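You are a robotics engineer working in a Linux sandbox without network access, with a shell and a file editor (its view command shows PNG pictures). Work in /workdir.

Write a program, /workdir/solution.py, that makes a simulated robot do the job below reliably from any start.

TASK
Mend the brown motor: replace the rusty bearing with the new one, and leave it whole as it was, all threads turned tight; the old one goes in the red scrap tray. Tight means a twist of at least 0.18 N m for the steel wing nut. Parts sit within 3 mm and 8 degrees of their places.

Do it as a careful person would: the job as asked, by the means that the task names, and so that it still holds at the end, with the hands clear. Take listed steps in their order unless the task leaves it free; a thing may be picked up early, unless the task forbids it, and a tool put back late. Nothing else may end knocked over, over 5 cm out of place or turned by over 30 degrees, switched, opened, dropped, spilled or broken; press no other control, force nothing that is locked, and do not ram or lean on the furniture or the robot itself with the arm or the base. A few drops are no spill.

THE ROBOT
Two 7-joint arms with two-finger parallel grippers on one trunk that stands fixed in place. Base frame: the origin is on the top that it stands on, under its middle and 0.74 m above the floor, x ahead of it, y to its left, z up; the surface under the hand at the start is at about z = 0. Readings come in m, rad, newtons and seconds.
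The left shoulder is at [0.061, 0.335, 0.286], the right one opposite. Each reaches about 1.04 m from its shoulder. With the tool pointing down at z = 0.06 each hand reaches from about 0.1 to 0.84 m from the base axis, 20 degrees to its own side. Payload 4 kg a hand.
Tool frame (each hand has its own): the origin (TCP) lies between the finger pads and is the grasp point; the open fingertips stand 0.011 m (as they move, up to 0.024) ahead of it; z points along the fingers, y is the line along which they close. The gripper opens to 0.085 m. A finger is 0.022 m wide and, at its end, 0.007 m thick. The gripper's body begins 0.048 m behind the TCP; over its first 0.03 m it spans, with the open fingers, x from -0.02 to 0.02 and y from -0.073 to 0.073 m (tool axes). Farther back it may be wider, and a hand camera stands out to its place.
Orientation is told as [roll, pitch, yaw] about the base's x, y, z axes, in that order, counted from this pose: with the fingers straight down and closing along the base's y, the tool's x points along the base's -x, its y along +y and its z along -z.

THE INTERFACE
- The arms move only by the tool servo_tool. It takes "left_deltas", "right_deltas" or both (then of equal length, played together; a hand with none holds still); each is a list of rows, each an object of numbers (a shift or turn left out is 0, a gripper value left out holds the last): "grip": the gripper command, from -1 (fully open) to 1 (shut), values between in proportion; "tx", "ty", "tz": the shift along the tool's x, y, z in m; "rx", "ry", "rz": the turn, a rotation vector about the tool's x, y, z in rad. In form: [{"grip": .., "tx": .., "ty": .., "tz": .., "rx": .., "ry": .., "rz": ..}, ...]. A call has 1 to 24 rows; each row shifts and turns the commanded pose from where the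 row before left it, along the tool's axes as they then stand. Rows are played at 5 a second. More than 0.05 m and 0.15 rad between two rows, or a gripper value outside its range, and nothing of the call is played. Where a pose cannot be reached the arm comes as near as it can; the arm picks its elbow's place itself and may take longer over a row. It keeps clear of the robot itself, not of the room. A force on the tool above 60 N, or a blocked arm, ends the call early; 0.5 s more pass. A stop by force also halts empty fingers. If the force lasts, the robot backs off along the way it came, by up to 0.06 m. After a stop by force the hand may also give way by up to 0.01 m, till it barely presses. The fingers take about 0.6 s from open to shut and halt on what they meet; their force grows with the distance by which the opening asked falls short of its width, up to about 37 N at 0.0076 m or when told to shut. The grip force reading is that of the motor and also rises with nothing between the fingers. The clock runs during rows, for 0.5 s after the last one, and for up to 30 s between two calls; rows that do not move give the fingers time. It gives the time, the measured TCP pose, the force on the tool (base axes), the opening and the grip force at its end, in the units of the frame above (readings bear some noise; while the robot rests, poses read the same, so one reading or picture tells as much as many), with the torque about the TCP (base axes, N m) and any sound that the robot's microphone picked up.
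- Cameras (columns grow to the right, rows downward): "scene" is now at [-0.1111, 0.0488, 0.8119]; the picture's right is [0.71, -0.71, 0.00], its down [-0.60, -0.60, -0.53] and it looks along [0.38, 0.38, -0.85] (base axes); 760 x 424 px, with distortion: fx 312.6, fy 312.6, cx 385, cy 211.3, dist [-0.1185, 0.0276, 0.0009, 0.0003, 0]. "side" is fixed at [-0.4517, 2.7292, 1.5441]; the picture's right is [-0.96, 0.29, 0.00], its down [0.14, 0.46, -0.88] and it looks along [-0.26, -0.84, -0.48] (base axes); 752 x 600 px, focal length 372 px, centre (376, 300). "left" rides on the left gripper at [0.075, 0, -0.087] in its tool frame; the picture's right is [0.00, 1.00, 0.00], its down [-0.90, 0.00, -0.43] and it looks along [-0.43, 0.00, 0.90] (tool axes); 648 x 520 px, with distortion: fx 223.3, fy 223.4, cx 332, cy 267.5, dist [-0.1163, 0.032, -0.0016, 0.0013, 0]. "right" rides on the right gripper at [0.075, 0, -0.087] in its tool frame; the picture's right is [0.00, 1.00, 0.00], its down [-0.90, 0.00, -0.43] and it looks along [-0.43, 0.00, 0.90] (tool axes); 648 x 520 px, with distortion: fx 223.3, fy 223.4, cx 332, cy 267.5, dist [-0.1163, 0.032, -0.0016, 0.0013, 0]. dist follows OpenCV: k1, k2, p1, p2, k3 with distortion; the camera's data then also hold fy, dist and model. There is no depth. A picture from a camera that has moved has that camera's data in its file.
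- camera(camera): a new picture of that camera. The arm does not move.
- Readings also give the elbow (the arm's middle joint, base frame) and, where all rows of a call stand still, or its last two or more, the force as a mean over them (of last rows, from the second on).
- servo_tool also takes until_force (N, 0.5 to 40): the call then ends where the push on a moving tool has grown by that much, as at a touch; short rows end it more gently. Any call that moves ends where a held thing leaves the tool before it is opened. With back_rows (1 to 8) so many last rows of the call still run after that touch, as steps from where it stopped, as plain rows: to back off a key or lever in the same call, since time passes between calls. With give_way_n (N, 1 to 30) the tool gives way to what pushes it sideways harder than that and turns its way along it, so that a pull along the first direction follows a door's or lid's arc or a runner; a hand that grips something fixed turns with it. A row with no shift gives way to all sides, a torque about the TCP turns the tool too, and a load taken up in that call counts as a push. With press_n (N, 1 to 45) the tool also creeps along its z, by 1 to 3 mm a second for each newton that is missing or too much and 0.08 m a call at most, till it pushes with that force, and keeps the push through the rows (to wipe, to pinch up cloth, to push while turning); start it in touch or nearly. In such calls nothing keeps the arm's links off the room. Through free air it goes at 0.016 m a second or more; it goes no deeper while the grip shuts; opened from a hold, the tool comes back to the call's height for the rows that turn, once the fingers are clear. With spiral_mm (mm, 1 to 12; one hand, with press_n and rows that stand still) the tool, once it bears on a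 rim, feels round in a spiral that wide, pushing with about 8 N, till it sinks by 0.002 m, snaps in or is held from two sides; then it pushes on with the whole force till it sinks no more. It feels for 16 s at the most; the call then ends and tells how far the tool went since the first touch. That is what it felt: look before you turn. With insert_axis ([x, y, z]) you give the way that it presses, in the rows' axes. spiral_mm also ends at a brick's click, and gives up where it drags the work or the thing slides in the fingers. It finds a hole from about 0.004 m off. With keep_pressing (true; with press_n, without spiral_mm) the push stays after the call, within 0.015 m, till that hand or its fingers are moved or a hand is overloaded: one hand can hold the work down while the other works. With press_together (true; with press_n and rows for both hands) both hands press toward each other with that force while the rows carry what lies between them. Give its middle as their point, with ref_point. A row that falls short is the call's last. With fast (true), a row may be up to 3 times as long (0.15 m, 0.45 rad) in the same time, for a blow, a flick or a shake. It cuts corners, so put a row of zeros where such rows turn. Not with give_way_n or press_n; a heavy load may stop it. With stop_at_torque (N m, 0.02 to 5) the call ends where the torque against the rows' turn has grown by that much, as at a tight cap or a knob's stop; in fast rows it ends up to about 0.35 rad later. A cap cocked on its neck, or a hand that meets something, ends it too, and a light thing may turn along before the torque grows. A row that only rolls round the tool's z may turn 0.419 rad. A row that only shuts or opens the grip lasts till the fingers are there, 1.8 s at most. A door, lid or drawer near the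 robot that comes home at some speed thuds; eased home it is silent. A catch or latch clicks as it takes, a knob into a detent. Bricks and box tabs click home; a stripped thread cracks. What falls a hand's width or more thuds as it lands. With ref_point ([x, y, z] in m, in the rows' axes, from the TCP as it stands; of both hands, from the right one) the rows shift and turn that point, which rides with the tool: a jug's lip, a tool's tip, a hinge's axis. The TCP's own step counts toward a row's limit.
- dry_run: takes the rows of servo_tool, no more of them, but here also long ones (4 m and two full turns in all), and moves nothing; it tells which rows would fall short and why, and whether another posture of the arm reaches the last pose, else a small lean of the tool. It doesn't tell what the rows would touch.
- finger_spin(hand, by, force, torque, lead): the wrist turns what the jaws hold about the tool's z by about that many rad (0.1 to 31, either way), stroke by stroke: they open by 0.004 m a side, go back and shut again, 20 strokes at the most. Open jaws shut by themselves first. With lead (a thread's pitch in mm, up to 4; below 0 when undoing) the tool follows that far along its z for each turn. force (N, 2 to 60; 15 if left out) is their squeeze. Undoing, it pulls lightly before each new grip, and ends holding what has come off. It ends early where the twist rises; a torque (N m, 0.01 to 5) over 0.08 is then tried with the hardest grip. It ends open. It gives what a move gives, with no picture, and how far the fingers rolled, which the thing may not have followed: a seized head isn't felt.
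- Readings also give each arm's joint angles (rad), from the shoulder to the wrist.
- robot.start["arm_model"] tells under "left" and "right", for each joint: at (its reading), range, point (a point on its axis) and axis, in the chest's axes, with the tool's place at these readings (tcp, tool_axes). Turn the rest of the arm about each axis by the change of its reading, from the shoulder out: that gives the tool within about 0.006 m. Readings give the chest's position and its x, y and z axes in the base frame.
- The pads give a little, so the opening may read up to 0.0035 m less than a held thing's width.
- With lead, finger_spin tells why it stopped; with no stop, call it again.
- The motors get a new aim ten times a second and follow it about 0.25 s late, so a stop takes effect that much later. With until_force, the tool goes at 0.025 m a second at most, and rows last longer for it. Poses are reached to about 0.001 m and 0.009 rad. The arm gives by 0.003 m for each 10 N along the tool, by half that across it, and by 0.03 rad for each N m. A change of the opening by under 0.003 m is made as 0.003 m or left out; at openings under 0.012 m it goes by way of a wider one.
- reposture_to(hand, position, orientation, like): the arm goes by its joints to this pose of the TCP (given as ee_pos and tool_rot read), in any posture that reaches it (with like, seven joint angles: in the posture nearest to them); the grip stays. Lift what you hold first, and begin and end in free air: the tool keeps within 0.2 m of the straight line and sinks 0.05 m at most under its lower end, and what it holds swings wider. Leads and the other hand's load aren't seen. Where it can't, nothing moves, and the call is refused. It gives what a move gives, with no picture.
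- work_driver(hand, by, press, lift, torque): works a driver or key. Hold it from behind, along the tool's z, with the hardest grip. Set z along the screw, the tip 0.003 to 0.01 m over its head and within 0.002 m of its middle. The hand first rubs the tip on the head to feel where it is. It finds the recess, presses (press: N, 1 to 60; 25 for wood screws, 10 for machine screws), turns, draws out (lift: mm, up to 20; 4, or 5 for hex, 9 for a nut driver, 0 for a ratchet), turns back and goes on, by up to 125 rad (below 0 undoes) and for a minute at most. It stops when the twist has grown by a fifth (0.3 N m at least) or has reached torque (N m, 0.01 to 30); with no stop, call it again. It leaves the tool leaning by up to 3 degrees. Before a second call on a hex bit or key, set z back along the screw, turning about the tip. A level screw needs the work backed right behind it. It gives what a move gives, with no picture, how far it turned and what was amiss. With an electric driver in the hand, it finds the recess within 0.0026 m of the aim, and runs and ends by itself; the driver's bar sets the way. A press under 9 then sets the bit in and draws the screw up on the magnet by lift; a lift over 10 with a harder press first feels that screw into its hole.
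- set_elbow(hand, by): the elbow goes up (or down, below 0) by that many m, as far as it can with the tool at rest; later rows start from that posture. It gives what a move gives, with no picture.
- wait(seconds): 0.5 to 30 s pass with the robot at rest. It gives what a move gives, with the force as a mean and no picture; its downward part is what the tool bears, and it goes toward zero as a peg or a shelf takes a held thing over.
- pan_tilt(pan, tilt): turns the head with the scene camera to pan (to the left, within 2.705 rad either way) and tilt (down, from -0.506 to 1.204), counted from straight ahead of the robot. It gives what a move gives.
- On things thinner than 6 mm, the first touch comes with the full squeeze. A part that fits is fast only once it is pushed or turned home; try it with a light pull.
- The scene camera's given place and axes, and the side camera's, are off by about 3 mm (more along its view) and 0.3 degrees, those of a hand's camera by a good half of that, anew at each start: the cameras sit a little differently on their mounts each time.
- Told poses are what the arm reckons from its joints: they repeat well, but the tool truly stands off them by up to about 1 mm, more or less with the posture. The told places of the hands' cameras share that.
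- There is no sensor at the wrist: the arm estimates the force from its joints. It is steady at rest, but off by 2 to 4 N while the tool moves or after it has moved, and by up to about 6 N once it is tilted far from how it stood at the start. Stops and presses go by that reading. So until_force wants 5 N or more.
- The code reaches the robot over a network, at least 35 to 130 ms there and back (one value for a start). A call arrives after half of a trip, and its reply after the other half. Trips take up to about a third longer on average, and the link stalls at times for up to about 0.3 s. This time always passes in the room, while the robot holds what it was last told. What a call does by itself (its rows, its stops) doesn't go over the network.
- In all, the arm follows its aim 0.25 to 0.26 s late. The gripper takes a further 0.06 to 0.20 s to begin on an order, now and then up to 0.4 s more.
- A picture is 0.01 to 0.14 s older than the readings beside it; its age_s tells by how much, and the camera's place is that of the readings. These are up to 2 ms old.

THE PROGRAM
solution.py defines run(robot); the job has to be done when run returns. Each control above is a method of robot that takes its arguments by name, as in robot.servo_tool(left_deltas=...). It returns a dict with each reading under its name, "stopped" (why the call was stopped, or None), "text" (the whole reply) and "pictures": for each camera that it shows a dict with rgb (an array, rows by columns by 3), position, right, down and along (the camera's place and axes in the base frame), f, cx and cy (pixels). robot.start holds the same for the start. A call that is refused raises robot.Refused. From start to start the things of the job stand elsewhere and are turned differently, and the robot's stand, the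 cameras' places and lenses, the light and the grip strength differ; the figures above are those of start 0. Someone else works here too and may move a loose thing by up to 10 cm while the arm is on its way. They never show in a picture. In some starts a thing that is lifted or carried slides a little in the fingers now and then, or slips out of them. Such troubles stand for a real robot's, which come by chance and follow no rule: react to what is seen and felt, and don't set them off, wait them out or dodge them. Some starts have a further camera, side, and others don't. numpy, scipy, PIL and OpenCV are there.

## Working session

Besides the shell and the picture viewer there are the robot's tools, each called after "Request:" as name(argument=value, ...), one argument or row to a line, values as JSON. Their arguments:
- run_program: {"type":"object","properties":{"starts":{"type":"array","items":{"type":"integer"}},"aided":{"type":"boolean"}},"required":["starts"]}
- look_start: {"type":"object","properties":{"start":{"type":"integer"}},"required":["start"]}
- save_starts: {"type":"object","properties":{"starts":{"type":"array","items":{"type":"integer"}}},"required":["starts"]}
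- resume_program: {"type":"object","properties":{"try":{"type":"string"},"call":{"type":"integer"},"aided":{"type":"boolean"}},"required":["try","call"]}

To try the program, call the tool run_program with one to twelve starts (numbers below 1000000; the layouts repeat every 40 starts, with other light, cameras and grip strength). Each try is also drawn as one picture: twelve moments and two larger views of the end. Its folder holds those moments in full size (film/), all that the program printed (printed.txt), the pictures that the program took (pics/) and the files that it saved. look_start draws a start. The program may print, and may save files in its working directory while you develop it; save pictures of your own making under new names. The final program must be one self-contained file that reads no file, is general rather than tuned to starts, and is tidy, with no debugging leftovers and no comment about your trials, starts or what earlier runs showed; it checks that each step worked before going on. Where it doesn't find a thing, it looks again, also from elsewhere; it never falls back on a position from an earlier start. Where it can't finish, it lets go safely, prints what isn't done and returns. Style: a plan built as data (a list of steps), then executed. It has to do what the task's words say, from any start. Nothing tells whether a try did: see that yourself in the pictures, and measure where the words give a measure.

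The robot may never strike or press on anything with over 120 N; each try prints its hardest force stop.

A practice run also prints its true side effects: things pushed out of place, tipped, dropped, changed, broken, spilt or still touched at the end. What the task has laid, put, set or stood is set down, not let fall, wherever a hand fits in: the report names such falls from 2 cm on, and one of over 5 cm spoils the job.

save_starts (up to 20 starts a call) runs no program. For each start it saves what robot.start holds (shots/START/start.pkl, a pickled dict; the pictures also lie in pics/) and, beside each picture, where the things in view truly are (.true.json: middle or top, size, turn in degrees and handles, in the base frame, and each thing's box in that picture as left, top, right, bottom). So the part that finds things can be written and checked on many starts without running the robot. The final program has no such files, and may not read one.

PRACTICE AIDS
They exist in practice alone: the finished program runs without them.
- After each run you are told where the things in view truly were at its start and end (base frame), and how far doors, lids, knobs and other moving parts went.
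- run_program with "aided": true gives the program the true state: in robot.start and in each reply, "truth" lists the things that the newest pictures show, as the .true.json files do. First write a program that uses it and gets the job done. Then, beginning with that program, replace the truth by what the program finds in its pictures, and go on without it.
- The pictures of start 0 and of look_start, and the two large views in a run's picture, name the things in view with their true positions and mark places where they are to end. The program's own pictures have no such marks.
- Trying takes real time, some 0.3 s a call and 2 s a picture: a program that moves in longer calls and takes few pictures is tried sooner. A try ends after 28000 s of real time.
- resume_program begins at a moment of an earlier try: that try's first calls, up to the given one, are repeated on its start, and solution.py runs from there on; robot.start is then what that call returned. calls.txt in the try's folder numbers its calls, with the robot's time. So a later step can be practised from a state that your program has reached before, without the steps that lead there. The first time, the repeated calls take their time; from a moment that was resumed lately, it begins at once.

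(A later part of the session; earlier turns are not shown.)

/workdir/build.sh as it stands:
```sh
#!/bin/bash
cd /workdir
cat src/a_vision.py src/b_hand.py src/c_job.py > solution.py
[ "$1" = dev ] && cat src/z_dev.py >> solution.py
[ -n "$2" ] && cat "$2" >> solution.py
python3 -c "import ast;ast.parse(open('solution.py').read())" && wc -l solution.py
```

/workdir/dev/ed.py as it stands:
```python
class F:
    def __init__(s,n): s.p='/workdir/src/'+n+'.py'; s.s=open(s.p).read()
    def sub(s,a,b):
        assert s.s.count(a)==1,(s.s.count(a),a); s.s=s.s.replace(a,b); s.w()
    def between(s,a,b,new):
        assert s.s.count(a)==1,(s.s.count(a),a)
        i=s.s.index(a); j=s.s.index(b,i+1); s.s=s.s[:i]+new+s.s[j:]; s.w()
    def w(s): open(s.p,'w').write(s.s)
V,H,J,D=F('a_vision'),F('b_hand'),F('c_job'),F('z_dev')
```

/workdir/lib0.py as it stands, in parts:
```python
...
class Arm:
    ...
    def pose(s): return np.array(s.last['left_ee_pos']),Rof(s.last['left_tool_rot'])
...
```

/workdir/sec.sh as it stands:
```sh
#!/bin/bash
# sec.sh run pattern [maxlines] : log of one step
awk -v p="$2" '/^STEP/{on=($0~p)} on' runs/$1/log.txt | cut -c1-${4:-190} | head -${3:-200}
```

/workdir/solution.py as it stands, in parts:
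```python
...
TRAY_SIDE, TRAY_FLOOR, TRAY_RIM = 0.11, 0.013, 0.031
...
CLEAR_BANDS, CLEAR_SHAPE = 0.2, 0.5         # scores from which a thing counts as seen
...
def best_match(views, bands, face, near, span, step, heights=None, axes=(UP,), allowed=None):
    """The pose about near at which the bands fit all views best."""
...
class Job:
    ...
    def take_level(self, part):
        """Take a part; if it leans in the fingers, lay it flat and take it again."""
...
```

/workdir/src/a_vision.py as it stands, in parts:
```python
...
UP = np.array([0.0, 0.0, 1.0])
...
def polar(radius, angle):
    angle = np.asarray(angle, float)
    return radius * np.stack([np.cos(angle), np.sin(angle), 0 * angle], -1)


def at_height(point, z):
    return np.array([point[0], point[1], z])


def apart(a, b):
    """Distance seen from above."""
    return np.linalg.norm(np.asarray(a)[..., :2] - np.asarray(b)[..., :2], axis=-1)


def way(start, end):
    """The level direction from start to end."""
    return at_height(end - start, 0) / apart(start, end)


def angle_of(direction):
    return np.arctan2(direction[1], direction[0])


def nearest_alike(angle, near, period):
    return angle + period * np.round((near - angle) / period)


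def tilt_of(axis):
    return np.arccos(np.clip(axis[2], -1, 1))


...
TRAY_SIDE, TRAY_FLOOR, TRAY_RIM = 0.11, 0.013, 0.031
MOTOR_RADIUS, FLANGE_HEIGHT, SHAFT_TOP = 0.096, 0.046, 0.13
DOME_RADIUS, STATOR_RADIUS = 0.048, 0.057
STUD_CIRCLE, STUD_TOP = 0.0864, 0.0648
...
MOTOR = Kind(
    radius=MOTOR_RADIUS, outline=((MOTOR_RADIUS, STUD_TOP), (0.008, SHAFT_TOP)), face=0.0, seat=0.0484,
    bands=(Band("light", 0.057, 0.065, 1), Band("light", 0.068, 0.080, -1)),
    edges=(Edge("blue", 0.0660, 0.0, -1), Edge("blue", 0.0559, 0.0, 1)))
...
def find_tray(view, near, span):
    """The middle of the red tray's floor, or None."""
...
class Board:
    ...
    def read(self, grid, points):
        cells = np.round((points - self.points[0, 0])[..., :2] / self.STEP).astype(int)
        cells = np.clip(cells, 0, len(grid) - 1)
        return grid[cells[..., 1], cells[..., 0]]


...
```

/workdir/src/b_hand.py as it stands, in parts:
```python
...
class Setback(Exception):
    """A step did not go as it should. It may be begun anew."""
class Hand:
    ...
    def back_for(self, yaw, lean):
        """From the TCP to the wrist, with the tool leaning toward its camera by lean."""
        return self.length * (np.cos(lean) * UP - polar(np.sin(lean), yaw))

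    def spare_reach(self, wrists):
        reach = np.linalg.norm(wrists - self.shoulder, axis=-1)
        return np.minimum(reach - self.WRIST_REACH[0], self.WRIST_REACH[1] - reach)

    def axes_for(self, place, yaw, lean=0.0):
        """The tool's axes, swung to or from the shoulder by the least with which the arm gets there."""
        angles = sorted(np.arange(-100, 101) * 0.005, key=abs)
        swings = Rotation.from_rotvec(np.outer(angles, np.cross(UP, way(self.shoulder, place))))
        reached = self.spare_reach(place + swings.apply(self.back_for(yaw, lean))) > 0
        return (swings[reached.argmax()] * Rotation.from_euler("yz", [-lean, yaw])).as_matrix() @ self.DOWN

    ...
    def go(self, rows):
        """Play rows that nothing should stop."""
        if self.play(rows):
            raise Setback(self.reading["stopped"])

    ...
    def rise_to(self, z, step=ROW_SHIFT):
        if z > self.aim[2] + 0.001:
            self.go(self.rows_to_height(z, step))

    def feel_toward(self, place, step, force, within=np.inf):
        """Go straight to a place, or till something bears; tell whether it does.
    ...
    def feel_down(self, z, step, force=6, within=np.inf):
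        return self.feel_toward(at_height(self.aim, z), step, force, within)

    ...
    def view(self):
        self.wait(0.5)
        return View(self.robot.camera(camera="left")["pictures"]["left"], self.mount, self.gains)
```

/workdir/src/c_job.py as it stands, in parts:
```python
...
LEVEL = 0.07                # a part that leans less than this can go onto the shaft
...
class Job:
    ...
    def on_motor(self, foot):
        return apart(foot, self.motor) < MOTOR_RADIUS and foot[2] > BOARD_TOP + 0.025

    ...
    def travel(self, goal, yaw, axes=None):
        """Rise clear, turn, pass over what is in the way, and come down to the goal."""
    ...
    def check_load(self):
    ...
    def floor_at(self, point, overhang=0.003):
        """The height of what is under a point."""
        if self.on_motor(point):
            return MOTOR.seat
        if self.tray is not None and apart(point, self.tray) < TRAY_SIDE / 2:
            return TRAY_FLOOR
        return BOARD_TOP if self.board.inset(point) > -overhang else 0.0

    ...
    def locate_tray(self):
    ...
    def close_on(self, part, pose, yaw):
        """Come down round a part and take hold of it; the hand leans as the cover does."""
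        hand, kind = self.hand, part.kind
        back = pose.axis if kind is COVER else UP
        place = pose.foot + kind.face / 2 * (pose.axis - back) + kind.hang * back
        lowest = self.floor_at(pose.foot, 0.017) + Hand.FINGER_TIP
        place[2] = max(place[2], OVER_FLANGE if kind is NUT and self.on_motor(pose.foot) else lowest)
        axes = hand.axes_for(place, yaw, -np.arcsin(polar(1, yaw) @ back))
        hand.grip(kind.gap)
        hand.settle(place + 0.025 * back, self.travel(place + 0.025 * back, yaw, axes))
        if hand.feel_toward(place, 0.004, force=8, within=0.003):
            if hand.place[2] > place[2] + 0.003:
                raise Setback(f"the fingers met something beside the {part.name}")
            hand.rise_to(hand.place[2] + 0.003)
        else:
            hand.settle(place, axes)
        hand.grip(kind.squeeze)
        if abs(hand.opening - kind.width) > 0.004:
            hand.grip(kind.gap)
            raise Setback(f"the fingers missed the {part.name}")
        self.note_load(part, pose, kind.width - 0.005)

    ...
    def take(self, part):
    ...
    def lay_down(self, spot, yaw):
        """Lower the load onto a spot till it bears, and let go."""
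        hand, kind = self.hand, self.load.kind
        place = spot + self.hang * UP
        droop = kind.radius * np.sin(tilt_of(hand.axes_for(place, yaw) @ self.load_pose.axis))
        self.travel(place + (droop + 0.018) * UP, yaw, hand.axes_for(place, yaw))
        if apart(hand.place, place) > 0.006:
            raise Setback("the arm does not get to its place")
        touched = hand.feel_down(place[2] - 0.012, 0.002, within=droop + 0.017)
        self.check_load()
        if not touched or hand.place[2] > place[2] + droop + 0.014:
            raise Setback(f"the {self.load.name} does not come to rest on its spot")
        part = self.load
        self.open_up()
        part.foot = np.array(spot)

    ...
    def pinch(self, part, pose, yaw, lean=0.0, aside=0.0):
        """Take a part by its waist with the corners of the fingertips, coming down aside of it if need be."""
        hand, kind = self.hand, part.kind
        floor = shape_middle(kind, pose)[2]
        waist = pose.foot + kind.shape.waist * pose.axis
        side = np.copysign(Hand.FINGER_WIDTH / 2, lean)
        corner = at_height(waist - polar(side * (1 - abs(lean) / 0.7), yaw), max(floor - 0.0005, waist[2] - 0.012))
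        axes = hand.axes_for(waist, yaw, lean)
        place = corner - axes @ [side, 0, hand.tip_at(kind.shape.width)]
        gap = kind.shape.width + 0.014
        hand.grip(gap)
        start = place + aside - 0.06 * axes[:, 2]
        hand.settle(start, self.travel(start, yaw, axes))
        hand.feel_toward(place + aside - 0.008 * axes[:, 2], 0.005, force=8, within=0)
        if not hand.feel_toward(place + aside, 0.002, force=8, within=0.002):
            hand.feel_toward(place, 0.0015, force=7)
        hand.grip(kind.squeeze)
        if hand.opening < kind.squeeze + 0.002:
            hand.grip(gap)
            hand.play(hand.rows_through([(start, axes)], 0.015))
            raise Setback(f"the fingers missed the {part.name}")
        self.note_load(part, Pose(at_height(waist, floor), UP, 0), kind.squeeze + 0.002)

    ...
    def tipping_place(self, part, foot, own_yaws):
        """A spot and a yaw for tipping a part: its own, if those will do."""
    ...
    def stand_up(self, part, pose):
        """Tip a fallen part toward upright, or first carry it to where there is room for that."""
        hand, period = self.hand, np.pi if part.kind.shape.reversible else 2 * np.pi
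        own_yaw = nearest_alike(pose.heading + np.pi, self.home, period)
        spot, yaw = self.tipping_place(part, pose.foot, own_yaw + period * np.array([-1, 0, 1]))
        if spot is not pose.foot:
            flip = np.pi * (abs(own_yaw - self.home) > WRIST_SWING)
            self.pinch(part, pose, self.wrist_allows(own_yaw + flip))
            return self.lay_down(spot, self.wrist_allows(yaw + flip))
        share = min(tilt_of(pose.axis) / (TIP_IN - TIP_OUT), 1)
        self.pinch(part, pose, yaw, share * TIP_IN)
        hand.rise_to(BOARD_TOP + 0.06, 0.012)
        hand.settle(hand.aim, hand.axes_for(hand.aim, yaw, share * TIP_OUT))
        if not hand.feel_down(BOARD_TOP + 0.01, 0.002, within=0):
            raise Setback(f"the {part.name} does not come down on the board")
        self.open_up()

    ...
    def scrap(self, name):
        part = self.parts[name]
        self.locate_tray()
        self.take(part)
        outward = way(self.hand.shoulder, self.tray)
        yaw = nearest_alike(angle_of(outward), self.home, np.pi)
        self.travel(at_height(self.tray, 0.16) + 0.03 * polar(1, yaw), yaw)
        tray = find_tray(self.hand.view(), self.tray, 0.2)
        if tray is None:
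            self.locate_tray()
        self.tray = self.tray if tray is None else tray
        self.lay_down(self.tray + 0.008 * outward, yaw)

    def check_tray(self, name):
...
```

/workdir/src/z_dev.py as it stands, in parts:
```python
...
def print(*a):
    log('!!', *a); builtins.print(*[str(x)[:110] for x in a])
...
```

```bash
cd /workdir && ./sec.sh 026_start149 'rusty|lies there' 400 170 | grep -v -E '=best_match|=fit_|PIC|>settle' | sed -E 's/ J[-0-9.,]+//' | cut -c1-175 | awk 'NR<=22 || NR>=75' | head -110; cat runs/026_start149/*.txt | grep -i -E 'side eff|dropped' | head
```

```text
STEP lay the rusty bearing in the red tray at call 283 cpu 32
  #284 595s 15r  [306.8 431.2 269.7] r-4,-4,-3.117 F0,0,0 M0.06 o70.0  
 =find_tray v32 [380.0 433.7 355.9] 0.3000 -> [304.0 409.7 13.0]
 >locate rusty bearing
  #287 599s 8r  [410.0 553.4 174.4] r-4,-4,-3.117 F0,-1,0 M0.02 o70.4  
  #290 602s 5r  [465.3 554.2 174.6] r-4,-4,-3.117 F0,0,0 M-0.03 o70.4  
 =grip_yaw rusty bearing P([485.7 554.4 68.0] t0.0@0 s0.34 h0) -> -3.1150
 >close_on rusty bearing P([485.7 554.4 68.0] t0.0@0 s0.34 h0) -3.1150
  #293 604s 1r  [465.2 554.2 174.5] r-4,-4,-3.117 F1,-0,0 M-0.04 o50.0  
  #294 606s 5r  [485.5 554.5 116.3] r-4,-4,-3.117 F1,0,1 M0.03 o50.4  
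  #295 608s 8r until_=8 [485.9 554.6 91.1] r-4,-4,-3.117 F0,-0,1 M0.18 o50.0  
  #296 609s 2r  [486.0 554.7 91.4] r-4,-4,-3.117 F0,-0,1 M0.17 o50.0  
  #297 610s 1r  [486.0 554.7 91.4] r-4,-4,-3.117 F0,-0,1 M0.19 o34.4  
  #298 611s 2r  [485.8 554.6 97.4] r-4,-4,-3.117 F0,-0,-2 M0.04 o34.4  
  #299 613s 6r  [485.6 554.2 165.9] r-4,-2,-3.117 F1,0,0 M-0.14 o34.4  
CHAOS rusty bearing row 3 [425.2 510.7 140.3]
  #301 616s 20r  [425.2 510.7 140.3] r-2,-3,-2.845 F0,-0,0 M0.06 o0.0 CHAOS: the held thing left the tool  T:rusbea[388.0 490.0 15.0]t0y-128 rel[-37.2
!! lay the rusty bearing in the red tray: CHAOS: the held thing left the tool
 >recover 
  #303 619s 0r second=1.5 [425.2 510.7 140.3] r-2,-3,-2.845 F0,-0,1 M0.07 o0.0  
!! freeing the hand: the rusty bearing slipped out
 >recover 
  #362 694s 6r  [269.3 411.1 61.7] r91,-54,2.414 F-1,-0,0 M0.12 o50.0  
  #363 696s 8r until_=8 [269.9 410.8 48.9] r92,-54,2.414 F1,1,2 M0.03 o50.0 TOUCH 
  #364 697s 4r until_=8 [270.3 410.8 48.9] r92,-54,2.414 F0,1,3 M0.00 o50.0 TOUCH 
!! lay the rusty bearing in the red tray: the fingers met something beside the rusty bearing
 >recover 
  #366 699s 1r  [269.3 409.8 48.6] r91,-54,2.414 F0,0,0 M0.02 o62.0  
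  #367 700s 4r  [274.3 412.2 98.7] r89,-54,2.414 F0,-0,-0 M-0.07 o62.0  
  #368 702s 4r  [274.3 412.1 175.0] r89,-54,2.414 F1,-0,0 M0.01 o62.0  
  #369 703s 3r  [274.3 412.0 174.3] r31,-108,-3.114 F0,0,0 M-0.07 o62.0  
  #370 705s 5r  [227.0 409.8 199.4] r0,-1,-3.112 F1,0,1 M0.04 o62.0  
 =find_tray v45 [299.9 413.2 285.9] 0.3000 -> [303.9 411.2 13.0]
 >locate rusty bearing
  #373 708s 4r  [195.0 408.7 174.7] r25,-53,-3.114 F-0,0,0 M-0.04 o62.0  
  #376 711s 5r  [263.1 410.5 174.0] r-5,0,-3.112 F-0,-0,1 M-0.01 o62.0  
 =grip_yaw rusty bearing P([269.5 410.5 9.0] t0.0@0 s0.29 h0) -> -2.3650
 >close_on rusty bearing P([269.5 410.5 9.0] t0.0@0 s0.29 h0) -2.3650
  #379 714s 1r  [263.0 410.5 174.0] r-3,0,-3.112 F-0,-0,1 M-0.02 o50.0  
  #380 715s 3r  [262.8 410.9 174.7] r-3,0,-2.369 F0,-1,-0 M0.00 o50.0  
  #381 717s 6r  [269.3 411.0 62.0] r-49,-92,-2.363 F1,0,1 M0.10 o50.0  
  #382 718s 8r until_=8 [268.9 410.8 50.9] r-53,-91,-2.363 F1,-0,3 M0.14 o50.4 TOUCH 
  #383 720s 5r until_=8 [268.9 410.6 50.8] r-53,-91,-2.363 F1,-0,4 M-0.01 o50.4 TOUCH 
!! lay the rusty bearing in the red tray: the fingers met something beside the rusty bearing
 >recover 
  #385 722s 1r  [268.8 410.6 49.9] r-42,-92,-2.363 F1,-0,0 M-0.01 o62.0  
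  #386 723s 4r  [274.6 412.0 100.3] r-49,-96,-2.363 F0,1,-0 M0.04 o62.4  
  #387 724s 4r  [273.9 413.0 175.1] r-49,-96,-2.363 F0,0,-2 M-0.14 o62.4  
  #388 726s 3r  [274.3 412.1 175.0] r30,-97,-3.117 F0,-0,-1 M0.03 o62.4  
  #389 728s 5r  [229.1 409.1 199.4] r3,4,-3.116 F1,-1,1 M0.05 o62.4  
 =find_tray v48 [301.8 412.3 286.3] 0.3000 -> [301.8 412.3 13.0]
 >locate rusty bearing
  #392 730s 4r  [194.7 408.0 175.3] r31,-54,-3.117 F0,1,-0 M0.13 o62.4  
  #395 733s 5r  [262.2 410.9 175.2] r2,0,-3.114 F1,0,1 M0.11 o62.0  
 =grip_yaw rusty bearing P([267.7 411.6 20.0] t0.0@0 s0.29 h0) -> -4.6150
 >close_on rusty bearing P([267.7 411.6 20.0] t0.0@0 s0.29 h0) -4.6150
  #398 736s 1r  [262.2 410.8 175.1] r2,0,-3.115 F1,0,1 M0.12 o50.0  
  #399 738s 5r  [262.2 410.8 175.0] r-3,2,1.668 F1,0,-0 M0.05 o50.4  
  #400 740s 6r  [268.0 411.7 68.8] r101,26,1.672 F0,0,1 M0.03 o50.0  
  #401 742s 8r until_=8 [268.0 410.9 43.5] r103,26,1.672 F0,-0,1 M0.12 o50.0  
  #402 748s 1r  [267.9 410.5 43.9] r98,30,1.667 F1,-2,3 M-0.01 o38.4   T:redtra[301.0 427.0 20.0]t0y5 rel[33.1 16.5 -23.9]
  #403 749s 1r  [268.4 411.1 43.8] r105,33,1.667 F0,0,2 M0.11 o50.4  
!! lay the rusty bearing in the red tray: the fingers missed the rusty bearing
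 >recover 
  #405 751s 1r  [268.3 411.0 43.9] r105,33,1.667 F1,0,1 M0.13 o62.4  
  #406 752s 4r  [273.2 413.0 93.7] r103,33,1.667 F1,-0,0 M-0.07 o62.4  
  #407 754s 5r  [273.3 414.1 175.0] r103,33,1.667 F0,-0,-0 M-0.07 o62.4  
  #408 756s 5r  [273.5 413.7 174.8] r39,-99,-3.117 F1,0,-1 M-0.01 o62.4  
  #409 758s 5r  [227.3 410.6 199.2] r4,-2,-3.115 F0,0,-0 M0.05 o62.4  
 =find_tray v51 [300.6 413.8 285.7] 0.3000 -> [302.6 427.8 13.0]
 >locate rusty bearing
  #412 761s 4r  [192.8 409.5 175.2] r28,-51,-3.115 F0,-1,-0 M0.08 o62.4  
  #415 764s 5r  [262.7 410.0 175.6] r5,-4,-3.116 F-1,-0,1 M0.08 o62.4  
 =grip_yaw rusty bearing P([268.3 410.5 9.0] t0.0@0 s0.31 h0) -> -1.9150
 >close_on rusty bearing P([268.3 410.5 9.0] t0.0@0 s0.31 h0) -1.9150
  #418 767s 1r  [262.6 410.0 175.6] r5,-4,-3.116 F-1,-0,1 M0.09 o50.4  
  #419 769s 4r  [262.9 410.0 175.3] r3,0,-1.913 F-0,0,1 M0.10 o50.4  
  #420 771s 6r  [268.3 409.9 61.8] r-87,-72,-1.913 F0,-0,1 M0.11 o50.4  
  #421 773s 8r until_=8 [268.7 409.7 37.3] r-87,-70,-1.913 F-0,-0,1 M0.05 o50.4   T:rusbea[270.0 411.0 19.0]t0y-132 rel[1.3 1.3 -18.3] redtra[303.0 427
  #422 774s 2r  [268.8 409.6 37.4] r-87,-70,-1.913 F-1,-0,1 M0.06 o50.4  
  #423 775s 2r  [268.3 410.1 37.3] r-87,-70,-1.913 F-0,-0,1 M0.07 o50.4  
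  #424 780s 1r  [268.5 410.3 38.5] r-77,-70,-1.915 F-0,-0,3 M-0.04 o38.8   T:redtra[303.0 404.0 20.0]t0y-20 rel[34.5 -6.3 -18.5]
  #425 782s 1r  [268.7 410.4 37.5] r-87,-72,-1.913 F0,0,1 M0.03 o50.8  
!! lay the rusty bearing in the red tray: the fingers missed the rusty bearing
 >recover 
  #427 784s 1r  [268.6 410.3 37.5] r-87,-74,-1.913 F0,0,1 M0.02 o62.8  
  #428 785s 4r  [273.1 412.3 87.1] r-84,-73,-1.913 F0,-0,-1 M-0.11 o62.8  
  #429 787s 5r  [273.1 413.2 174.1] r-84,-71,-1.913 F-0,0,-1 M0.04 o62.8  
  #430 788s 4r  [273.1 412.8 174.1] r35,-104,-3.122 F1,-0,0 M0.03 o62.8  
  #431 790s 5r  [227.6 425.6 199.5] r2,2,-3.114 F0,1,0 M0.04 o62.8  
 =find_tray v54 [300.3 428.8 286.0] 0.3000 -> [304.3 402.8 13.0]
 >locate rusty bearing
  #434 793s 5r  [193.4 408.4 175.0] r28,-50,-3.114 F1,0,-0 M0.14 o62.8  
  #437 796s 6r  [264.0 410.4 174.8] r4,2,-3.114 F1,-1,-0 M-0.02 o62.8  
 =grip_yaw rusty bearing P([269.1 411.3 19.0] t0.0@0 s0.30 h0) -> -3.4650
 >close_on rusty bearing P([269.1 411.3 19.0] t0.0@0 s0.30 h0) -3.4650
  #440 799s 1r  [263.9 410.4 174.8] r4,2,-3.114 F0,-1,0 M-0.02 o50.8  
  #441 801s 6r  [269.4 411.2 67.6] r66,-77,2.815 F-2,0,0 M0.10 o50.8  
  #442 803s 8r until_=8 [268.9 410.5 42.4] r67,-77,2.813 F0,0,1 M-0.05 o50.4  
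  #443 804s 2r  [269.6 410.7 42.2] r67,-77,2.815 F0,0,0 M-0.06 o50.8  
  #444 805s 1r  [269.6 410.7 42.1] r67,-77,2.815 F1,0,0 M-0.06 o33.6  
  #445 806s 2r  [270.3 411.7 48.1] r67,-77,2.815 F0,-0,0 M-0.04 o33.6  
  #446 807s 2r  [270.0 410.8 64.8] r67,-77,2.815 F1,-1,-0 M-0.03 o33.6  
  #447 808s 3r  [270.8 411.8 64.6] r12,-103,-2.871 F0,-0,-1 M0.03 o33.6   T:rusbea[270.0 411.0 41.0]t3y-94 rel[-0.8 -0.8 -23.6]
  #448 810s 7r  [274.5 394.3 159.9] r2,-3,-2.871 F-0,-0,-1 M0.03 o33.6   T:rusbea[276.0 395.0 136.0]t6y-93 rel[1.5 0.7 -23.9]
 =find_tray v57 [304.3 402.8 13.0] 0.2000 -> [302.3 404.8 13.0]
 >lay_down [310.0 406.9 13.0] -2.8722
  #451 814s 8r  [310.2 406.3 55.6] r2,-3,-2.871 F1,-0,1 M0.04 o33.6  
  #452 816s 17r until_=6 [310.8 406.5 43.4] r2,-3,-2.873 F2,-0,0 M0.05 o33.6 TOUCH  T:rusbea[312.0 407.0 20.0]t4y-93 rel[1.2 0.5 -23.4]
  #453 817s 11r until_=6 [311.1 406.6 43.0] r2,-3,-2.871 F1,-0,1 M0.03 o33.6 TOUCH 
```

```bash
cd /workdir && ls runs/026_start149 | grep -v -E '^v[0-9]|^state' ; ./sec.sh 026_start149 'rusty|lies there' 400 230 | grep -v -E '=best_match|=fit_|PIC|>settle' | sed -E 's/ J[-0-9.,]+//' | awk '(NR>22 && NR<75) || NR>=163' | grep -E 'T:|!!|CHAOS|>' | cut -c1-220; grep -n 'rusbea' runs/026_start149/log.txt | tail -5 | cut -c1-250
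```

```text
calls.txt
film
film.png
log.txt
pics
printed.txt
solution.py
 =find_tray v35 [302.3 410.6 286.2] 0.3000 -> [304.3 410.6 13.0]
 >locate rusty bearing
 =grip_yaw rusty bearing P([388.5 490.1 9.0] t0.0@0 s0.41 h0) -> -2.5150
 >close_on rusty bearing P([388.5 490.1 9.0] t0.0@0 s0.41 h0) -2.5150
CHAOS rusty bearing row 9 [276.3 401.7 159.3]
  #327 652s 13r  [276.3 401.7 159.3] r-2,1,-2.840 F1,0,0 M-0.02 o0.0 CHAOS: the held thing left the tool  T:rusbea[270.0 410.0 19.0]t0y-134 rel[-6.3 8.3 -140.3] redtra[305.0 411.0 20.0]t0y-12 rel[28.7 9.3 -139.3
!! lay the rusty bearing in the red tray: CHAOS: the held thing left the tool
 >recover 
!! freeing the hand: the rusty bearing slipped out
 >recover 
 =find_tray v39 [301.7 411.3 286.1] 0.3000 -> [305.7 411.3 13.0]
 >locate rusty bearing
 =grip_yaw rusty bearing P([270.4 410.6 19.0] t0.0@0 s0.29 h0) -> -3.1150
 >close_on rusty bearing P([270.4 410.6 19.0] t0.0@0 s0.29 h0) -3.1150
  #346 675s 4r until_=8 [269.9 411.5 50.0] r28,-94,-3.115 F-0,0,-0 M-0.01 o50.0 TOUCH  T:redtra[302.0 412.0 20.0]t0y-12 rel[32.1 0.5 -30.0]
!! lay the rusty bearing in the red tray: the fingers met something beside the rusty bearing
 >recover 
 =find_tray v42 [303.9 411.9 286.2] 0.3000 -> [301.9 411.9 13.0]
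 >locate rusty bearing
 =grip_yaw rusty bearing P([269.5 410.6 9.0] t0.0@0 s0.29 h0) -> -3.8650
 >close_on rusty bearing P([269.5 410.6 9.0] t0.0@0 s0.29 h0) -3.8650
  #454 818s 1r  [311.1 406.6 42.9] r2,-3,-2.871 F1,-0,0 M0.04 o50.8   T:rusbea[312.0 407.0 19.0]t0y-93 rel[0.9 0.4 -23.9]
 =find_tray v58 [300.2 406.0 286.6] 0.3000 -> [304.2 404.0 13.0]
628:  #421 773s 8r until_=8 [268.7 409.7 37.3] r-87,-70,-1.913 F-0,-0,1 M0.05 o50.4 J-0.2,0.5,0.2,-0.5   T:rusbea[270.0 411.0 19.0]t0y-132 rel[1.3 1.3 -18.3] redtra[303.0 427.0 20.0]t0y5 rel[34.3 17.3 -17.3]
663:  #447 808s 3r  [270.8 411.8 64.6] r12,-103,-2.871 F0,-0,-1 M0.03 o33.6 J-0.4,0.4,-0.1,0.0   T:rusbea[270.0 411.0 41.0]t3y-94 rel[-0.8 -0.8 -23.6]
664:  #448 810s 7r  [274.5 394.3 159.9] r2,-3,-2.871 F-0,-0,-1 M0.03 o33.6 J-0.4,0.0,-0.1,0.0   T:rusbea[276.0 395.0 136.0]t6y-93 rel[1.5 0.7 -23.9]
669:  #452 816s 17r until_=6 [310.8 406.5 43.4] r2,-3,-2.873 F2,-0,0 M0.05 o33.6 J-0.3,0.5,-0.1,-0.1 TOUCH  T:rusbea[312.0 407.0 20.0]t4y-93 rel[1.2 0.5 -23.4]
671:  #454 818s 1r  [311.1 406.6 42.9] r2,-3,-2.871 F1,-0,0 M0.04 o50.8 J-0.3,0.5,-0.1,-0.1   T:rusbea[312.0 407.0 19.0]t0y-93 rel[0.9 0.4 -23.9]
```

```bash
cd /workdir && grep -c 'redtra' runs/0{15,16,18,19,20,21,22,23,24,25,26}*/log.txt | grep -v ':0'; for r in runs/0{16,18,19,20,21,22,23,24,25,26}*; do grep -h '=find_tray' $r/log.txt | sed -E 's/.*-> //' | python3 -c "
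import sys,re,numpy as np
P=[np.array([float(x) for x in l.strip(' []\n').split()]) for l in sys.stdin if '[' in l]
if P:
    d=max(np.linalg.norm(p-P[0]) for p in P)
    if d>8: print('$r',d,[p[:2].round() for p in P])
"; done
```

```text
runs/025_start15/log.txt:7
runs/026_start146/log.txt:6
runs/026_start149/log.txt:5
runs/025_start15 23.10411218809324 [array([289., 366.]), array([290., 366.]), array([289., 365.]), array([291., 367.]), array([290., 359.]), array([290., 352.]), array([290., 345.]), array([294., 343.]), array([294., 348.])]
runs/026_start149 18.15406290613759 [array([304., 410.]), array([304., 411.]), array([306., 411.]), array([302., 412.]), array([304., 411.]), array([302., 412.]), array([303., 428.]), array([304., 403.]), array([302., 405.]), array([304., 404.])]
```

```bash
cd /workdir && cat > /tmp/e.py <<'EOF'
exec(open('/workdir/dev/ed.py').read())
V.sub("DOME_RADIUS, STATOR_RADIUS = 0.048, 0.057", "DOME_RADIUS, STATOR_RADIUS, STATOR_TOP = 0.048, 0.057, 0.0555")
J.sub("""        if self.on_motor(point):
            return MOTOR.seat
""", """        if self.on_motor(point):
            return STATOR_TOP if apart(point, self.motor) < STATOR_RADIUS + 0.005 else MOTOR.seat
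""")
J.sub("""        if hand.feel_toward(place, 0.004, force=8, within=0.003):
            if hand.place[2] > place[2] + 0.003:
                raise Setback(f"the fingers met something beside the {part.name}")
            hand.rise_to(hand.place[2] + 0.003)
""", """        touched = hand.feel_toward(place, 0.004, force=8, within=0.003)
        if hand.place[2] > place[2] + 0.003:
            raise Setback(f"the fingers met something beside the {part.name}")
        if touched or hand.place[2] > place[2] + 0.0015:
            hand.rise_to(hand.place[2] + 0.003)
""")
J.sub('''        """Lower the load onto a spot till it bears, and let go."""''', '''        """Lower the load onto a spot without pressing on it, and let go."""''')
J.sub("""        touched = hand.feel_down(place[2] - 0.012, 0.002, within=droop + 0.017)
        self.check_load()
        if not touched or hand.place[2] > place[2] + droop + 0.014:
""", """        hand.feel_down(place[2] + 0.0007, 0.002, within=droop + 0.004)
        self.check_load()
        if hand.place[2] > place[2] + droop + 0.014:
""")
H.sub('''    def axes_for(self, place, yaw, lean=0.0):
        """The tool's axes, swung to or from the shoulder by the least with which the arm gets there."""
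        angles = sorted(np.arange(-100, 101) * 0.005, key=abs)
        swings = Rotation.from_rotvec(np.outer(angles, np.cross(UP, way(self.shoulder, place))))
        reached = self.spare_reach(place + swings.apply(self.back_for(yaw, lean))) > 0
''', '''    def axes_for(self, place, yaw, lean=0.0, approach=0.0):
        """The tool's axes, swung to or from the shoulder by the least with which the arm gets there."""
        angles = sorted(np.arange(-100, 101) * 0.005, key=abs)
        swings = Rotation.from_rotvec(np.outer(angles, np.cross(UP, way(self.shoulder, place))))
        wrists = place + swings.apply(self.back_for(yaw, lean))
        reached = np.minimum(self.spare_reach(wrists), self.spare_reach(wrists + approach)) > 0
''')
J.sub("""        axes = hand.axes_for(waist, yaw, lean)
        place = corner""", """        axes = hand.axes_for(waist, yaw, lean, aside + 0.085 / hand.length * hand.back_for(yaw, lean))
        place = corner""")
J.sub("""        spot, yaw = self.tipping_place(part, pose.foot, own_yaw + period * np.array([-1, 0, 1]))
""", """        upside_down = tilt_of(pose.axis) > np.pi - LEVEL
        own_yaws = own_yaw + (np.arange(-np.pi, np.pi, 0.2) if upside_down else period * np.array([-1, 0, 1]))
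        spot, yaw = self.tipping_place(part, pose.foot, own_yaws)
""")
J.sub("""        self.locate_tray()
        self.take(part)
        outward = way(self.hand.shoulder, self.tray)
        yaw = nearest_alike(angle_of(outward), self.home, np.pi)
        self.travel(at_height(self.tray, 0.16) + 0.03 * polar(1, yaw), yaw)
        tray = find_tray(self.hand.view(), self.tray, 0.2)
        if tray is None:
            self.locate_tray()
        self.tray = self.tray if tray is None else tray
        self.lay_down(self.tray + 0.008 * outward, yaw)
""", """        self.locate_tray()
        if part.failed_grips and self.floor_at(part.foot) == TRAY_FLOOR:
            return      # it has slipped into the tray, where the fingers find no room round it
        self.take(part)
        outward = way(self.hand.shoulder, self.tray)
        self.lay_down(self.tray + 0.008 * outward, nearest_alike(angle_of(outward), self.home, np.pi))
""")
EOF
python3 /tmp/e.py && grep -n "def check_tray" -A10 src/c_job.py; grep -n "def lay_down" -A18 src/c_job.py
```

```text
596:    def check_tray(self, name):
597-        part = self.parts[name]
598-        view = self.locate_tray()
599-        seen = best_match([view], part.kind.bands, part.kind.face, self.tray, 0.04, 0.001)
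600-        if seen.score < CLEAR_BANDS:
601-            self.scrap(name)
602-            raise Setback(f"the {name} was not to be seen in the tray")
603-        part.foot = seen.foot
604-
605-    def take_level(self, part):
606-        """Take a part; if it leans in the fingers, lay it flat and take it again."""
404:    def lay_down(self, spot, yaw):
405-        """Lower the load onto a spot without pressing on it, and let go."""
406-        hand, kind = self.hand, self.load.kind
407-        place = spot + self.hang * UP
408-        droop = kind.radius * np.sin(tilt_of(hand.axes_for(place, yaw) @ self.load_pose.axis))
409-        self.travel(place + (droop + 0.018) * UP, yaw, hand.axes_for(place, yaw))
410-        if apart(hand.place, place) > 0.006:
411-            raise Setback("the arm does not get to its place")
412-        hand.feel_down(place[2] + 0.0007, 0.002, within=droop + 0.004)
413-        self.check_load()
414-        if hand.place[2] > place[2] + droop + 0.014:
415-            raise Setback(f"the {self.load.name} does not come to rest on its spot")
416-        part = self.load
417-        self.open_up()
418-        part.foot = np.array(spot)
419-
420-    def park(self):
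421-        """Lay the load on the board, where one spot is kept for the cover."""
422-        if self.load.kind is COVER:
```

```bash
cd /workdir && cat > /tmp/e.py <<'EOF'
exec(open('/workdir/dev/ed.py').read())
J.between("    def scrap(self, name):", "    def take_level(self, part):", '''    def seen_in_tray(self, part):
        view = self.locate_tray()
        seen = best_match([view], part.kind.bands, part.kind.face, self.tray, TRAY_SIDE / 2, 0.001,
                          allowed=lambda feet: apart(feet, self.tray) < TRAY_SIDE / 2)
        if seen.score > CLEAR_BANDS:
            part.foot = seen.foot
        return seen.score > CLEAR_BANDS

    def scrap(self, name):
        part = self.parts[name]
        if self.seen_in_tray(part) and part.failed_grips:
            return      # it has slipped into the tray, and the fingers find no room round it
        self.take(part)
        outward = way(self.hand.shoulder, self.tray)
        self.lay_down(self.tray + 0.008 * outward, nearest_alike(angle_of(outward), self.home, np.pi))

    def check_tray(self, name):
        if not self.seen_in_tray(self.parts[name]):
            self.scrap(name)
            raise Setback(f"the {name} was not to be seen in the tray")

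''')
EOF
python3 /tmp/e.py && ./build.sh dev
python3 -m pyflakes solution.py 2>/dev/null | head; cat all.txt | head -30 | cut -c1-200
```

```text
1681 solution.py
== 0 [0.4001, 0.4828, 0.357] [0.3714, 0.058, 0.3495] [0.784, 1.009] ['scene', 'right', 'left', 'side'] [-0.0, 0.0, 0.286]
    ceiling fan job board [0.495, 0.544, 0.016] [0.7, 0.34, 0.031] -135.0 [0.0, 0.031]
    ceiling fan leaflet [0.687, 0.331, 0.133] [0.42, 0.193, 0.265] -136.0 [0.0, 0.265]
    ceiling fan motor [0.484, 0.555, 0.071] [0.192, 0.192, 0.118] -135.0 [0.012, 0.13]
    cream canopy [0.484, 0.555, 0.108] [0.055, 0.052, 0.024] -135.0 [0.096, 0.12]
    motor top cover [0.484, 0.555, 0.072] [0.192, 0.192, 0.048] -135.0 [0.048, 0.096]
    new bearing [0.321, 0.605, 0.015] [0.035, 0.033, 0.011] 77.0 [0.009, 0.02]
    red scrap tray [0.226, 0.417, 0.02] [0.11, 0.11, 0.022] -135.0 [0.009, 0.031]
    steel wing nut [0.401, 0.533, 0.06] [0.029, 0.013, 0.018] -135.0 [0.051, 0.069]
    steel wing nut [0.507, 0.639, 0.06] [0.029, 0.013, 0.018] -135.0 [0.051, 0.069]
    steel wing nut [0.546, 0.494, 0.06] [0.029, 0.013, 0.018] -135.0 [0.051, 0.069]
== 1 [0.3963, 0.4356, 0.3246] [0.3755, 0.001, 0.3924] [0.714, 0.981] ['scene', 'right', 'left', 'side'] [0.0001, -0.0001, 0.2858]
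    ceiling fan job board [0.495, 0.544, 0.016] [0.7, 0.34, 0.031] -135.0 [0.0, 0.031]
    ceiling fan leaflet [0.73, 0.314, 0.133] [0.42, 0.193, 0.265] -146.0 [0.0, 0.265]
    ceiling fan motor [0.484, 0.555, 0.071] [0.192, 0.192, 0.118] -135.0 [0.012, 0.13]
    cream canopy [0.484, 0.555, 0.108] [0.055, 0.052, 0.024] -135.0 [0.096, 0.12]
    motor top cover [0.484, 0.555, 0.072] [0.192, 0.192, 0.048] -135.0 [0.048, 0.096]
    new bearing [0.424, 0.399, 0.015] [0.035, 0.033, 0.011] -91.0 [0.009, 0.02]
    red scrap tray [0.279, 0.416, 0.02] [0.11, 0.11, 0.022] 13.0 [0.009, 0.031]
    steel wing nut [0.401, 0.533, 0.06] [0.029, 0.013, 0.018] -135.0 [0.051, 0.069]
    steel wing nut [0.507, 0.639, 0.06] [0.029, 0.013, 0.018] -135.0 [0.051, 0.069]
    steel wing nut [0.546, 0.494, 0.06] [0.029, 0.013, 0.018] -135.0 [0.051, 0.069]
== 2 [0.3885, 0.492, 0.3697] [0.376, 0.011, 0.3529] [0.85, 0.833] ['scene', 'right', 'left', 'side'] [-0.0001, -0.0001, 0.2859]
    ceiling fan job board [0.495, 0.544, 0.016] [0.7, 0.34, 0.031] -135.0 [0.0, 0.031]
    ceiling fan motor [0.484, 0.555, 0.071] [0.192, 0.192, 0.118] -135.0 [0.012, 0.13]
    cream canopy [0.484, 0.555, 0.108] [0.055, 0.052, 0.024] -135.0 [0.096, 0.12]
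    motor top cover [0.484, 0.555, 0.072] [0.192, 0.192, 0.048] -135.0 [0.048, 0.096]
    new bearing [0.323, 0.518, 0.019] [0.035, 0.033, 0.011] 135.0 [0.008, 0.03]
    red scrap tray [0.226, 0.417, 0.02] [0.11, 0.11, 0.022] -135.0 [0.009, 0.031]
    steel wing nut [0.401, 0.533, 0.06] [0.029, 0.013, 0.018] -135.0 [0.051, 0.069]
```

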